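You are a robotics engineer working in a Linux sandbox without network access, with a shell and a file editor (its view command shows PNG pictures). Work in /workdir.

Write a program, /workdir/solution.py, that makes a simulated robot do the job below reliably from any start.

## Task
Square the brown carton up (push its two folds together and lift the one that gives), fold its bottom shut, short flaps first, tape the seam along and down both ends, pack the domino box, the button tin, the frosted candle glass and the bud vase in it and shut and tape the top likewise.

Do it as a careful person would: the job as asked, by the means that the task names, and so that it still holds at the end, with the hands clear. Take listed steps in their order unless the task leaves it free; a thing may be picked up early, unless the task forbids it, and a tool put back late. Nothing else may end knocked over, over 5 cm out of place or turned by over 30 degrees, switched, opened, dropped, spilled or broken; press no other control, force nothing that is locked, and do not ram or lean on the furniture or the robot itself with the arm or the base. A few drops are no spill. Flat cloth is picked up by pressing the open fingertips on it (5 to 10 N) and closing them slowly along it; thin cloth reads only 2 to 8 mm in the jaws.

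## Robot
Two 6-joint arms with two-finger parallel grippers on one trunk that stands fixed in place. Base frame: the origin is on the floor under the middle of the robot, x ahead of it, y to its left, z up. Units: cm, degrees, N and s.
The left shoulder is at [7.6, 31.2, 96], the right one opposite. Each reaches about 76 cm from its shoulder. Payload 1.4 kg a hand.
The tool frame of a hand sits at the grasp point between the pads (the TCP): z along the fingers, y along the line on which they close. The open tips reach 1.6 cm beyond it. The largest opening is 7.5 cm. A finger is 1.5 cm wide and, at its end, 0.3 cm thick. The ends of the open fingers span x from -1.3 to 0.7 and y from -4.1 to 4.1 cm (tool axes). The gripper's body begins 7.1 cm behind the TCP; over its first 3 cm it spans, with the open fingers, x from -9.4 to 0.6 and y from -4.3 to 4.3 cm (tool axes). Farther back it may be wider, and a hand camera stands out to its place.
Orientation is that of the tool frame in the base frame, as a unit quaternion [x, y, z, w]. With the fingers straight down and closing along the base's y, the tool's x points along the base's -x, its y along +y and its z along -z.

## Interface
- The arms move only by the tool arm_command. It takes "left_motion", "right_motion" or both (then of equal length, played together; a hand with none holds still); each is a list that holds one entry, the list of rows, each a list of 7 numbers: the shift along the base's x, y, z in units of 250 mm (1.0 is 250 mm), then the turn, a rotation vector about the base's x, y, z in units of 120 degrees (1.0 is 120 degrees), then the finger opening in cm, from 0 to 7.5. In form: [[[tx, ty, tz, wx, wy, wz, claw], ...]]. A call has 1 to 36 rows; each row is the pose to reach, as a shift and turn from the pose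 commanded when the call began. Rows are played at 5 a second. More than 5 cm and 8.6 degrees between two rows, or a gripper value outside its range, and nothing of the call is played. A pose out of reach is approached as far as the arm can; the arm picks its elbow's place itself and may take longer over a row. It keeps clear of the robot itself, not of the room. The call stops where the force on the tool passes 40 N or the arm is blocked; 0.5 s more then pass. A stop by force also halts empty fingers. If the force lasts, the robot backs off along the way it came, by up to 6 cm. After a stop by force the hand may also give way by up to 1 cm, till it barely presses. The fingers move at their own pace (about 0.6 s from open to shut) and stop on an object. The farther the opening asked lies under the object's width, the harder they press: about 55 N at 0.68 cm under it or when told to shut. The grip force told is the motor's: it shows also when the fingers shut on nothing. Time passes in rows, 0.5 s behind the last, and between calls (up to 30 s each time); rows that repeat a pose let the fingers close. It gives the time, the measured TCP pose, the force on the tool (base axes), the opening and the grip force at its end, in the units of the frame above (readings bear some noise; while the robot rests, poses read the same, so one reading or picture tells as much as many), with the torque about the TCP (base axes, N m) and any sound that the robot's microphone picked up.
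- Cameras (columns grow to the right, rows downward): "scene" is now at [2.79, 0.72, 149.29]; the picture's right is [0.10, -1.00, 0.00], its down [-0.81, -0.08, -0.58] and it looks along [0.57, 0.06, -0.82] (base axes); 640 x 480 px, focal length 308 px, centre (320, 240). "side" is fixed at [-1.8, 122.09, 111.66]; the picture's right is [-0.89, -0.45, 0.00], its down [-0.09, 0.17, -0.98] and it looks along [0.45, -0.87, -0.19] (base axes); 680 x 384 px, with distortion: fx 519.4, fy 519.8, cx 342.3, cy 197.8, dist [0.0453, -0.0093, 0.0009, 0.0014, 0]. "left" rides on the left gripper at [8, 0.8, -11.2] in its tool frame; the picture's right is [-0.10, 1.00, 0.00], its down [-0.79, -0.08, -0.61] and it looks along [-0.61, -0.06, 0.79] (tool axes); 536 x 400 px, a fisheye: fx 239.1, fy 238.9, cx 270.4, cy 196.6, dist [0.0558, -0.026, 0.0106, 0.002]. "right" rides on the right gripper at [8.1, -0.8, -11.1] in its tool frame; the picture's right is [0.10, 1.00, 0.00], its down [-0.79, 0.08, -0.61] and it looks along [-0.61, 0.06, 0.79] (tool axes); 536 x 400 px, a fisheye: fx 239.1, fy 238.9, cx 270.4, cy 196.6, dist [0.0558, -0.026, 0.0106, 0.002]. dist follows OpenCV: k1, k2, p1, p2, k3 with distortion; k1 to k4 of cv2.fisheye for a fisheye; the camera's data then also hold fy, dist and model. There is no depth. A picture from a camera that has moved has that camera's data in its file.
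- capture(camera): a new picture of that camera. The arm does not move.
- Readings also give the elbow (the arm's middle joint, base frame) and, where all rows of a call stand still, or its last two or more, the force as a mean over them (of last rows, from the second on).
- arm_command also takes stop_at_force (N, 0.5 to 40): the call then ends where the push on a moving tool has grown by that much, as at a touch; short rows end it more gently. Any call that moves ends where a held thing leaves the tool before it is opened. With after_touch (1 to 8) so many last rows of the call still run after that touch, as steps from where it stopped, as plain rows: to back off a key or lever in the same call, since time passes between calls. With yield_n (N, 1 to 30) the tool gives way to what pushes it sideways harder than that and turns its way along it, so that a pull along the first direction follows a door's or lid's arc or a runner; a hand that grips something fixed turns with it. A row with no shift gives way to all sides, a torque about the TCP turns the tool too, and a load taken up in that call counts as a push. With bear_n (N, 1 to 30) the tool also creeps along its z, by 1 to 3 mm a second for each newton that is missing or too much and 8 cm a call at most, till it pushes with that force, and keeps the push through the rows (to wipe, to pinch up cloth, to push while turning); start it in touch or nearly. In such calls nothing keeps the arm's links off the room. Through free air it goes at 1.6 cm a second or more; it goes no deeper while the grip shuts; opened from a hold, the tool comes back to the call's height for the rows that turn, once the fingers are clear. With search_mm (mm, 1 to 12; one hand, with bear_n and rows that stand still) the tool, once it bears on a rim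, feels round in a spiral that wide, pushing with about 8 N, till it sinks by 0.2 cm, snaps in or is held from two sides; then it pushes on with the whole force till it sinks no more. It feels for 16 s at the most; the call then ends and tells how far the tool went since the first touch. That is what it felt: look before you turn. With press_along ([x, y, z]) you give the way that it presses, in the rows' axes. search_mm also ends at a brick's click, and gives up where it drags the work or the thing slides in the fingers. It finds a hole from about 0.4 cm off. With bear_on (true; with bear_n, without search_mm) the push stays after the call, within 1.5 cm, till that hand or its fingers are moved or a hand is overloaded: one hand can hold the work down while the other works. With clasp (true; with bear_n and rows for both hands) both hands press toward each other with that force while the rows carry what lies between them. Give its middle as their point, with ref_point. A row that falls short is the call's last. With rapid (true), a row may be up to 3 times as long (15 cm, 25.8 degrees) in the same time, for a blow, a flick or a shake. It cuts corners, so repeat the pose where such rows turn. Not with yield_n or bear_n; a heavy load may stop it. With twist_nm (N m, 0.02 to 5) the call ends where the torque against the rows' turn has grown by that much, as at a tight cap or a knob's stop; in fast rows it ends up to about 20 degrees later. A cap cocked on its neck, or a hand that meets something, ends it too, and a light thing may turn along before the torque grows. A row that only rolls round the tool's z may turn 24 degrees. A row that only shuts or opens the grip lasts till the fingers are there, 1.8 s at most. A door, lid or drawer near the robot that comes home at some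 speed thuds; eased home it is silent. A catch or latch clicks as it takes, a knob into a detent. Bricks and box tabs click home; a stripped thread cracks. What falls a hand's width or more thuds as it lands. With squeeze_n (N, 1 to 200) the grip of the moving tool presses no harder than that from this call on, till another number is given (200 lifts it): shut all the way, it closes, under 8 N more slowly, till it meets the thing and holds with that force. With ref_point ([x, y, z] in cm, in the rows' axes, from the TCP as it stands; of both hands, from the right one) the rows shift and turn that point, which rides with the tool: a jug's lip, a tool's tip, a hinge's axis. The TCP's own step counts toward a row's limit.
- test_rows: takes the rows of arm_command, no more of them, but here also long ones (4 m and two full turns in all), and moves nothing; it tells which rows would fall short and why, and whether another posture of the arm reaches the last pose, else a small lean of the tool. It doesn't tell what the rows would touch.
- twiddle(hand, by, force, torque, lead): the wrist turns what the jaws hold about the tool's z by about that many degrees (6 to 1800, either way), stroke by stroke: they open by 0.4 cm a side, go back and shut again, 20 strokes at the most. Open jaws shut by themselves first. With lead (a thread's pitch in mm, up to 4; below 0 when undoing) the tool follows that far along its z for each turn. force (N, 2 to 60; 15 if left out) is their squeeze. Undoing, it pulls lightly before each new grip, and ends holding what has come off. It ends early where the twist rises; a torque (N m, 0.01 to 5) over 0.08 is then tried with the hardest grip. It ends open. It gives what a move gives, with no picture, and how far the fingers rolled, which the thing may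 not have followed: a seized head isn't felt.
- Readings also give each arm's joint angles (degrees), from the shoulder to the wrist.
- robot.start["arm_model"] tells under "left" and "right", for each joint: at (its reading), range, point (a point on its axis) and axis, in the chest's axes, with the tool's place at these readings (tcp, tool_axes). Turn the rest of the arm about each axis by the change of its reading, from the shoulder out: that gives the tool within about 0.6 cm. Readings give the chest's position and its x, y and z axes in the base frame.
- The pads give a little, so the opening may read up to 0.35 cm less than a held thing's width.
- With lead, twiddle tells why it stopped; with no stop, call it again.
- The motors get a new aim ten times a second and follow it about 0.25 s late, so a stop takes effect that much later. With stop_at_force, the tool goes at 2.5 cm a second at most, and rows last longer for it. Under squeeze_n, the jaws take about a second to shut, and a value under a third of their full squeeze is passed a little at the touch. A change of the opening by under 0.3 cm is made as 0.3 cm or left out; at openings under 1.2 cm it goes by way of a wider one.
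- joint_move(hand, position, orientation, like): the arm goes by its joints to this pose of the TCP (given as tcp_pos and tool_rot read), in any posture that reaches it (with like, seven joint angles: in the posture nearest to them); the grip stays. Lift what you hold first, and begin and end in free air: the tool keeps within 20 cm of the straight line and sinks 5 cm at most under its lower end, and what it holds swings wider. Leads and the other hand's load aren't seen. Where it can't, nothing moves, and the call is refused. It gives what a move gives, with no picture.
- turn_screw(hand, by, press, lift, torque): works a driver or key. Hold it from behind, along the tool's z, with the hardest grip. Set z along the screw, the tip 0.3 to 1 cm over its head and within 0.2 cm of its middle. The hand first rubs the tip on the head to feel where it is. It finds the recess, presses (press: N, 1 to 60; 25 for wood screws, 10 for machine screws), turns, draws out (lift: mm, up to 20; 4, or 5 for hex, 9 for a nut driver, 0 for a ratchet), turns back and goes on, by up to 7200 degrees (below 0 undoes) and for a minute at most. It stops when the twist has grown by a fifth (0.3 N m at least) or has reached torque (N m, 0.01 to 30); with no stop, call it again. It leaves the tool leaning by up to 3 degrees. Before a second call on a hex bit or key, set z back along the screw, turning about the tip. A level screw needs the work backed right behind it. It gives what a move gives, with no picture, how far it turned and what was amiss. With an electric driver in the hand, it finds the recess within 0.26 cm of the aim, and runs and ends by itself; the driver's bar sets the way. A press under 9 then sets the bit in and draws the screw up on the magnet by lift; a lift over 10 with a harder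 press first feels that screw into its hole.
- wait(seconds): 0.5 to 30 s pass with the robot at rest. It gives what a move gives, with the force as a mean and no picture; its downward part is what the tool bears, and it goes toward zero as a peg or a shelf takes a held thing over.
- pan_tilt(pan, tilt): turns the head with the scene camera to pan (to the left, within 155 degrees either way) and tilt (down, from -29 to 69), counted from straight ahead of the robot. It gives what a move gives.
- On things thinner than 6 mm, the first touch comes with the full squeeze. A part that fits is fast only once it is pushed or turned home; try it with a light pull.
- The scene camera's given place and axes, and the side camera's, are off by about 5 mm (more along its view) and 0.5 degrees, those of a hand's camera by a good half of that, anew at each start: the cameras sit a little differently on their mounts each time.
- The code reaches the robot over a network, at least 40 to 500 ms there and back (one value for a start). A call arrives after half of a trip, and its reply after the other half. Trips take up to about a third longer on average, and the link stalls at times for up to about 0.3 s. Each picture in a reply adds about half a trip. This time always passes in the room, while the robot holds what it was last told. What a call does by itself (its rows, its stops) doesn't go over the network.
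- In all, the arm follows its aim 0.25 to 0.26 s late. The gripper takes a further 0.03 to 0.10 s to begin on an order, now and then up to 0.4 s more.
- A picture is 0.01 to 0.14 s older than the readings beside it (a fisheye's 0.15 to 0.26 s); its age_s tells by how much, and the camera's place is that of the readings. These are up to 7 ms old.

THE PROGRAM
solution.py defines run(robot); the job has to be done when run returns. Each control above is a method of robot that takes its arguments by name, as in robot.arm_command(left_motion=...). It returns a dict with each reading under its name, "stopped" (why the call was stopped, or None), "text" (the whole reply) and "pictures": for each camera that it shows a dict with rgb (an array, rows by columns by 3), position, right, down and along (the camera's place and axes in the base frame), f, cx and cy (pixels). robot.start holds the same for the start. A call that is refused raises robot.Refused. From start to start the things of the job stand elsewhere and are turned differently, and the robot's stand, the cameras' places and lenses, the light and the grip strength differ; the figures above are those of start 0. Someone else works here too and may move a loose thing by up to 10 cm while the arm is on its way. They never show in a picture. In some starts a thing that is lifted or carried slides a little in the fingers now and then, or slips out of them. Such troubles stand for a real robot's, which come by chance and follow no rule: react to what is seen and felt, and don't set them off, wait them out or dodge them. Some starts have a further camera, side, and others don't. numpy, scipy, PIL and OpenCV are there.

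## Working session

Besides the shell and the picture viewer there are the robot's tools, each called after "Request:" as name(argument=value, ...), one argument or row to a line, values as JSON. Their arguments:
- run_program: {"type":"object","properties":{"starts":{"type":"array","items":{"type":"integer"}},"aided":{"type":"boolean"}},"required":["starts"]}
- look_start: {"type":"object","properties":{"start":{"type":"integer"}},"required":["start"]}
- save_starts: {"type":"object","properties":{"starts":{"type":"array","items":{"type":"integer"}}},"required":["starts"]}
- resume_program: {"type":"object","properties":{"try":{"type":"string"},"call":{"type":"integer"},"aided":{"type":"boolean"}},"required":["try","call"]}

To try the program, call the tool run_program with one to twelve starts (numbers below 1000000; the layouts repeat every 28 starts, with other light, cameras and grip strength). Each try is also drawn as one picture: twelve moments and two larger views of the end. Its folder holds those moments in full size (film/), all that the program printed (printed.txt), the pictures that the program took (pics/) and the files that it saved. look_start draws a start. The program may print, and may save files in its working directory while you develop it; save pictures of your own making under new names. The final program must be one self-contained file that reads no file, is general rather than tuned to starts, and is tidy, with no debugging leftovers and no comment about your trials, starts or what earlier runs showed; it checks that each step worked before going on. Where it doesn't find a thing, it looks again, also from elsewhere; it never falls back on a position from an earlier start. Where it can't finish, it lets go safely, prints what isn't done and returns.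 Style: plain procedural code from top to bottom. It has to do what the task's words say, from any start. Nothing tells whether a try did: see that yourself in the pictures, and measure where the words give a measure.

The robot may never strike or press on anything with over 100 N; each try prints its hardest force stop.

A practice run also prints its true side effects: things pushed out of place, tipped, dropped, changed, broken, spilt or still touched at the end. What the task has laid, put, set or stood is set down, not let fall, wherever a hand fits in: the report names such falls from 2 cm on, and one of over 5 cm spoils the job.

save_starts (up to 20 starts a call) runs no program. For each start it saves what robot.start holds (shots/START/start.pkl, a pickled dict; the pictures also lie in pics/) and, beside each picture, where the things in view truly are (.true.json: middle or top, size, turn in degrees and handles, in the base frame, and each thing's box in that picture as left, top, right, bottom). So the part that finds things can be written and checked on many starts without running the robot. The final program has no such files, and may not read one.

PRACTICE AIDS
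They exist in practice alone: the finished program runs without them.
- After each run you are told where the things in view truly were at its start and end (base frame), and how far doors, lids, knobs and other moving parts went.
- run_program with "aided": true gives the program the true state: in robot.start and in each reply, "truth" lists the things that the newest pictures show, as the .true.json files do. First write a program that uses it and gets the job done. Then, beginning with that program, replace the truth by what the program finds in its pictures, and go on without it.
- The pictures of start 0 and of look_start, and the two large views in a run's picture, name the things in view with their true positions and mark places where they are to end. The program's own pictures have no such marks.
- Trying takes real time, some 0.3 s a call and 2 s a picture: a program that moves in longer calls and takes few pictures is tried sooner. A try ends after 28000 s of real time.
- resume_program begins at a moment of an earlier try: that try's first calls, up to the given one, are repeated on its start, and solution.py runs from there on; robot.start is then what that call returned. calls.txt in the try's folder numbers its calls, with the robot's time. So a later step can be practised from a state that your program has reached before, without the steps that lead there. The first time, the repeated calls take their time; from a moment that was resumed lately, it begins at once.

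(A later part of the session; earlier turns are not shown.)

```bash
cd /workdir && ls dev && wc -l dev/*.py
```

```text
cam.py
e1.py
e10.py
e11.py
e12.py
e13.py
e14.py
e15.py
e2.py
e3.py
e4.py
e5.py
e6.py
e7.py
e8.py
e9.py
gun0.py
kin.py
main.py
map1.py
map2.py
mot.py
q1.py
q2.py
st1.py
st2.py
st3.py
   40 dev/cam.py
   20 dev/e1.py
   28 dev/e10.py
    9 dev/e11.py
   22 dev/e12.py
   15 dev/e13.py
   31 dev/e14.py
    7 dev/e15.py
   41 dev/e2.py
   11 dev/e3.py
   30 dev/e4.py
   32 dev/e5.py
   24 dev/e6.py
   18 dev/e7.py
   21 dev/e8.py
    6 dev/e9.py
   79 dev/gun0.py
  102 dev/kin.py
   22 dev/main.py
   24 dev/map1.py
   33 dev/map2.py
  221 dev/mot.py
   12 dev/q1.py
   22 dev/q2.py
  112 dev/st1.py
   73 dev/st2.py
   41 dev/st3.py
 1096 total
```

```bash
cd /workdir && cat dev/kin.py dev/mot.py
```

```text
import numpy as np, cv2
from scipy.spatial.transform import Rotation as Rot

X, Y, Z = np.eye(3)
SIDE = {'left': 1.0, 'right': -1.0}
DOWN = np.diag([-1.0, 1.0, -1.0])


def vec(*a):
    return np.array(a, float)


def unit(v):
    return np.asarray(v, float) / np.linalg.norm(v)


def rot(axis, deg):
    return cv2.Rodrigues(unit(axis) * np.radians(deg))[0]


def rotvec(R):
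    return Rot.from_matrix(R).as_rotvec(degrees=True)


def frame(z, x):
    """Tool axes with the fingers along z and the camera side as near to x as may be."""
    z = unit(z)
    x = unit(np.asarray(x, float) - z * np.dot(x, z))
    return np.column_stack([x, np.cross(z, x), z])


LOW = vec(-148, -88, 2, -88, 2, -118)
HIGH = vec(173, 118, 175, 88, 178, 118)


def joints_for(hand, p, R):
    """The six joint angles of a pose, and the degrees left to the nearest joint's end (below 0: out of reach)."""
    s = SIDE[hand]
    w = p - 16.63 * R[:, 2] - 4.4 * R[:, 0] - vec(6, 30 * s, 96)
    pan = np.degrees(np.arctan2(w[1], w[0]))
    A = rot(Z, -pan) @ R
    pitch = np.arctan2(A[0, 2], A[2, 2]) % (2 * np.pi)
    lean = np.degrees(np.arcsin(np.clip(A[1, 2], -1, 1)))
    u, v = np.hypot(w[0], w[1]) - 2 - 7.4 * np.sin(pitch), w[2] - 7.4 * np.cos(pitch)
    c = (u * u + v * v - 26.4 ** 2 - 25.224 ** 2) / (2 * 26.4 * 25.224)
    bend = np.arccos(np.clip(c, -1, 1))
    q2 = np.degrees(np.arctan2(u, v) - np.arctan2(25.224 * np.sin(bend), 26.4 + 25.224 * np.cos(bend)))
    q4 = np.degrees(bend) + 13.76
    B = (rot(Y, np.degrees(pitch)) @ rot(X, -lean)).T @ A
    roll = np.degrees(np.arctan2(B[1, 0], B[0, 0]))
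    q = vec(-s * pan, q2, q4, np.degrees(pitch) - q2 - q4, 90 + s * lean, -s * roll)
    room = min((q - LOW).min(), (HIGH - q).min(), np.degrees(bend) - 10 if c < 1 else -10 - 100 * (c - 1))
    return q, room


def chain(hand, q):
    """The tool's place and axes at these joint angles, with each joint's axis and a point on it."""
    s = SIDE[hand]
    p, R = vec(6, 30 * s, 96), np.eye(3)
    links = [(vec(0, 0, 0), -s * Z, 0), (vec(2, 0, 0), Y, 0), (vec(0, 0, 26.4), Y, 90), (vec(24.5, 0, 6), Y, 90),
             (vec(0, 0, -7.4), s * X, 90), (vec(0, 0, 0), s * Z, 0)]
    points, axes = [], []
    for (shift, axis, zero), angle in zip(links, q):
        p = p + R @ shift
        points.append(p)
        axes.append(R @ axis)
        R = R @ rot(axis, angle - zero)
    return p + R @ vec(-4.4, 0, -16.63), R @ DOWN, np.array(points), np.array(axes)


STIFF = vec(80, 80, 80, 10, 10, 10)


def loaded(hand, p, R, push, at=(0, 0, 1.3), twist=(0, 0, 0)):
    """The pose to ask for so that the soft arm rests at p, R while it pushes with this force at a point of the tool."""
    q = joints_for(hand, p, R)[0]
    _, _, points, axes = chain(hand, q)
    torque = np.cross(axes, (p + R @ np.asarray(at, float) - points) / 100) @ np.asarray(push, float) + axes @ np.asarray(twist, float)
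    return chain(hand, q + np.degrees(torque / STIFF))[:2]


def hand_balls(hand, p, R, opening=0.0):
    """Balls (x, y, z, radius) that fill the fingers, the hand, its camera and the forearm."""
    balls = []
    for z, back, half in ((1.3, -0.7, 0.2), (0.2, -1.8, 0.35), (-1.2, -3.0, 0.55), (-2.8, -4.4, 0.75), (-4.4, -6.0, 0.95), (-6.0, -8.3, 1.15)):
        for x in np.linspace(0.6 - half, back, int(2 - back / 1.3)):
            balls += [(x, s * (opening / 2 + half), z, half) for s in (1, -1)]
    balls += [(x, y, -8.0, 0.95) for x in np.linspace(-8.6, -0.2, 6) for y in np.linspace(-3.5, 3.5, 5)]
    balls += [(-4.4, 0, z, 3.0) for z in (-11, -13, -15, -17.5)] + [(-8.2, 0, -9.6, 1.5)]
    balls += [(x, 0.6 * SIDE[hand], -11.8, 0.6) for x in (0, 1.5, 3, 4.5, 6)] + [(8.4, 0.8 * SIDE[hand], -11.8, 1.7)]
    balls = np.array(balls)
    balls[:, :3] = p + balls[:, :3] @ R.T
    _, _, points, axes = chain(hand, joints_for(hand, p, R)[0])
    arm = [(*(points[4] + SIDE[hand] * d * axes[4]), 4.0) for d in (6.0, 8.0)]
    arm += [(*(points[3] + f * (points[2] - points[3])), 4.0) for f in np.linspace(0, 1, 7)]
    return np.vstack([balls, arm])


def gap_to_box(balls, middle, axes, half):
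    """The least distance from the balls to a box (below 0 inside it)."""
    d = np.abs((balls[:, :3] - middle) @ axes) - half
    return (np.linalg.norm(np.maximum(d, 0), axis=1) + np.minimum(d.max(1), 0) - balls[:, 3]).min()
import json, pickle
G = {}


def begin(robot, resume=None):
    G['robot'] = robot
    G['last'] = robot.start
    G['aim'] = {h: list(pose(h)) + [min(7.5, max(0.0, robot.start[h + '_gripper_width']))] for h in SIDE}
    G['n'] = 0
    G['truth'] = {}
    if resume:
        G['aim'] = {h: [np.array(a[0]), np.array(a[1]), a[2]] for h, a in resume['aim'].items()}
        G['n'] = resume['n']
        G['mem'] = resume.get('mem', {})
    note(robot.start)


def note(r):
    for t in r.get('truth') or []:
        G['truth'][t['name']] = t


def pose(hand):
    r = G['last']
    return vec(*r[hand + '_tcp_pos']), Rot.from_quat(r[hand + '_tool_rot']).as_matrix()


def force(hand):
    return vec(*G['last'][hand + '_force'])


def call(name, **kw):
    G['n'] += 1
    r = getattr(G['robot'], name)(**kw)
    note(r)
    if 'left_tcp_pos' in r:
        G['last'] = r
    return r


def keep():
    with open('rec.pkl', 'ab') as f:
        pickle.dump({'n': G['n'], 'aim': G['aim'], 'r': {k: v for k, v in G['last'].items() if k != 'pictures'}, 'truth': G['truth']}, f)
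    with open('state_%d.json' % G['n'], 'w') as f:
        json.dump({'aim': {h: [a[0].tolist(), a[1].tolist(), a[2]] for h, a in G['aim'].items()}, 'n': G['n'], 'mem': G.get('mem', {})}, f)


def show(tag='', hands=SIDE):
    r = G['last']
    s = '#%d %s t=%.1f' % (G['n'], tag, r['time'])
    for h in hands:
        p, R = pose(h)
        s += ' | %s p%s e%s r%s F%s g%.2f/%.0f' % (h[0].upper(), p.round(1), (p - G['aim'][h][0]).round(1), rotvec(R @ G['aim'][h][1].T).round(0), force(h).round(0), r[h + '_gripper_width'], r[h + '_gripper_force'])
    extra = [l for l in r['text'].split('\n') if not l.startswith(('left_', 'right_', 'time', 'chest', 'head', 'left joints', 'right joints', 'stop'))]
    print(s, (r['stopped'] or '')[:90], extra or '')


def move(left=None, right=None, speed=20.0, turn=40.0, **how):
    """Takes one or both hands through their waypoints (place, axes, opening), in step with each other."""
    ways = {h: (w if isinstance(w, list) else [w]) for h, w in (('left', left), ('right', right)) if w is not None}
    tracks = {h: [] for h in ways}
    at = {h: list(G['aim'][h]) for h in ways}
    for k in range(max(len(w) for w in ways.values())):
        to = {}
        for h, w in ways.items():
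            point = list(w[min(k, len(w) - 1)]) + [None, None]
            to[h] = [at[h][i] if point[i] is None else point[i] for i in range(3)]
            to[h][0] = np.asarray(to[h][0], float)
        spin = {h: rotvec(to[h][1] @ at[h][1].T) for h in ways}
        n = max(max(np.linalg.norm(to[h][0] - at[h][0]) * 5 / speed, np.linalg.norm(spin[h]) * 5 / turn, 1) for h in ways)
        n = int(np.ceil(n - 1e-6))
        for h in ways:
            for f in np.arange(1, n + 1) / n:
                tracks[h].append([at[h][0] + f * (to[h][0] - at[h][0]), Rot.from_rotvec(f * spin[h], degrees=True).as_matrix() @ at[h][1], to[h][2]])
        at = to
    count = len(next(iter(tracks.values())))
    for h in ways:
        for point in tracks[h]:
            q, room = joints_for(h, *point[:2])
            if room < 1:
                if G.get('warned') != G['n']: print('OUT OF REACH', h, round(room), q.round(0))
                G['warned'] = G['n']
                point[1] = reachable(h, *point[:2])
    for k in range(count - 1, -1, -1):
        before = {h: tracks[h][k - 1] if k else G['aim'][h] for h in ways}
        n = int(max(max(np.linalg.norm(tracks[h][k][0] - before[h][0]) / 4.9, np.linalg.norm(rotvec(tracks[h][k][1] @ before[h][1].T)) / 8.5) for h in ways)) + 1
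        for h in ways:
            p, R, g = tracks[h][k]
            spin = rotvec(R @ before[h][1].T)
            tracks[h][k:k] = [[before[h][0] + f * (p - before[h][0]), Rot.from_rotvec(f * spin, degrees=True).as_matrix() @ before[h][1], g] for f in np.arange(1, n) / n]
    count = len(next(iter(tracks.values())))
    for first in range(0, count, 36):
        rows = {}
        for h in ways:
            p0, R0, _ = G['aim'][h]
            rows[h + '_motion'] = [[[*map(float, (p - p0) / 25), *map(float, rotvec(R @ R0.T) / 120), float(g)] for p, R, g in tracks[h][first:first + 36]]]
        r = call('arm_command', **rows, **how)
        for h in ways:
            G['aim'][h] = list(tracks[h][first:first + 36][-1])
            if r['stopped'] or h + ' hand out of reach' in r['text']:
                G['aim'][h][:2] = pose(h)
        keep()
        show(hands=ways)
        if r['stopped']:
            break
    return r


def snap(camera):
    r = call('capture', camera=camera)
    keep()
    return r['pictures'][camera]


def tell(*names):
    for n in sorted(G['truth']):
        t = G['truth'][n]
        if any(k in n for k in names):
            print('   ', n.replace('brown carton', 'C'), *[('%s=%s' % (k[0], t[k])) for k in ('centre', 'top', 'yaw', 'tilt', 'now', 'axis') if k in t])


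np.set_printoptions(suppress=True, linewidth=200)
_out = open('log.txt', 'w')


def print(*a):
    _out.write(' '.join(str(x) for x in a) + '\n')
    _out.flush()


def cframe():
    t = G['truth']['brown carton']
    return vec(*t['centre'][:2], 74), rot(Z, t['yaw'] + 90)


def angles():
    T = {t['name']: t for t in G['last'].get('truth') or []}
    f = lambda n: '%.0f' % T['brown carton ' + n]['now'] if 'brown carton ' + n in T else '-'
    w = [('%.1f' % (T[n]['now'] if 'back' not in n else 180 - T[n]['now'])) for n in T if 'wall' in n][:1]
    c = T.get('brown carton')
    i = T.get('brown carton inside')
    print('      wall', *w, 'bot FBLR', *[f(s + ' bottom flap') for s in ('front', 'back', 'left', 'right')], 'top', *[f(s + ' top flap') for s in ('front', 'back', 'left', 'right')],
          'C', *([c['centre'], c['yaw'], c['tilt']] if c else []), 'I', *([i['top'], i['yaw']] if i else []))


def felt(hand, at=(0, 0, 1.3)):
    """The force with which the hand pushes, from how far its joints stand off their aim."""
    p, R = pose(hand)
    q = joints_for(hand, p, R)[0]
    _, _, points, axes = chain(hand, q)
    torque = STIFF * np.radians(joints_for(hand, *G['aim'][hand][:2])[0] - q)
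    J = np.cross(axes, (p + R @ np.asarray(at, float) - points) / 100)
    w = vec(1, 1, 1, 4, 6, 6)
    F = np.linalg.lstsq(J * w[:, None], torque * w, rcond=None)[0]
    G['resid'] = torque - J @ F
    return F


def wall():
    for t in G['last'].get('truth') or []:
        if 'wall' in t['name']:
            return 180 - t['now'] if 'back' in t['name'] else t['now']


def true_things(skip=()):
    out = {}
    for n, t in G['truth'].items():
        if 'size' in t and 'carton' not in n and n not in skip:
            out[n] = (vec(*t['centre']), rot(Z, t['yaw']), vec(*t['size']) / 2)
    return out


def check(hand, p, R, g=0.0, skip=()):
    b = hand_balls(hand, p, R, g)
    gaps = {n: gap_to_box(b, *box) for n, box in true_things(skip).items()}
    n = min(gaps, key=gaps.get)
    room = joints_for(hand, p, R)[1]
    body = (np.maximum(b[:, 0] - 16.5, b[:, 2] - 91.5) - b[:, 3]).min()
    if gaps[n] < 1 or room < 3 or body < 0:
        print('CHECK', hand, n, round(gaps[n], 1), 'room', round(room), 'body', round(body, 1))


def swing(hand, p, R, g=None, start=None):
    """Waypoints that take the hand to a pose by turning all joints evenly."""
    q0 = joints_for(hand, *(start or G['aim'][hand])[:2])[0]
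    q1 = joints_for(hand, p, R)[0]
    n = int(np.abs(q1 - q0).max() / 12) + 1
    return [(*chain(hand, q0 + f * (q1 - q0))[:2], g) for f in np.arange(1, n + 1) / n]


def look_pose(hand, target, eye):
    """The pose with most room to spare in which the hand's camera is at eye and sees target above its fingers."""
    sight = unit(vec(-0.3, 0, 0.95))
    own = frame(sight, X)
    poses = []
    for roll in range(0, 360, 15):
        d = unit(np.asarray(target, float) - eye)
        R = rot(d, roll) @ frame(d, Z + 0.01 * X) @ own.T
        p = eye - R @ vec(8, 0.8 * SIDE[hand], -11.2)
        low = hand_balls(hand, p, R, 7.5)
        poses.append((min(joints_for(hand, p, R)[1], 25) + min((low[:, 2] - low[:, 3]).min() - 84, 0) * 5, roll, p, R))
    return max(poses, key=lambda e: e[0])[2:]


def either(hand, p, z, x):
    """Of the two rolls that close the fingers along the same line, the one with more room in the joints."""
    return max((frame(z, x), frame(z, -np.asarray(x, float))), key=lambda R: joints_for(hand, p, R)[1])


def parts(*names):
    T = {t['name']: t for t in G['last'].get('truth') or []}
    print('      ', *['%s %s' % (n.replace('brown carton', '').strip() or 'C', t['centre']) for n, t in T.items() if 'centre' in t and any(k in n for k in names)])


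def reachable(hand, p, R, margin=2.0):
    """The tool's axes, turned as little as is needed for the arm to reach p."""
    for _ in range(40):
        if joints_for(hand, p, R)[1] >= margin:
            break
        R = max((rot(a, d) @ R for a in (X, Y, Z) for d in (-1.5, 1.5)), key=lambda Q: joints_for(hand, p, Q)[1])
    return R
```

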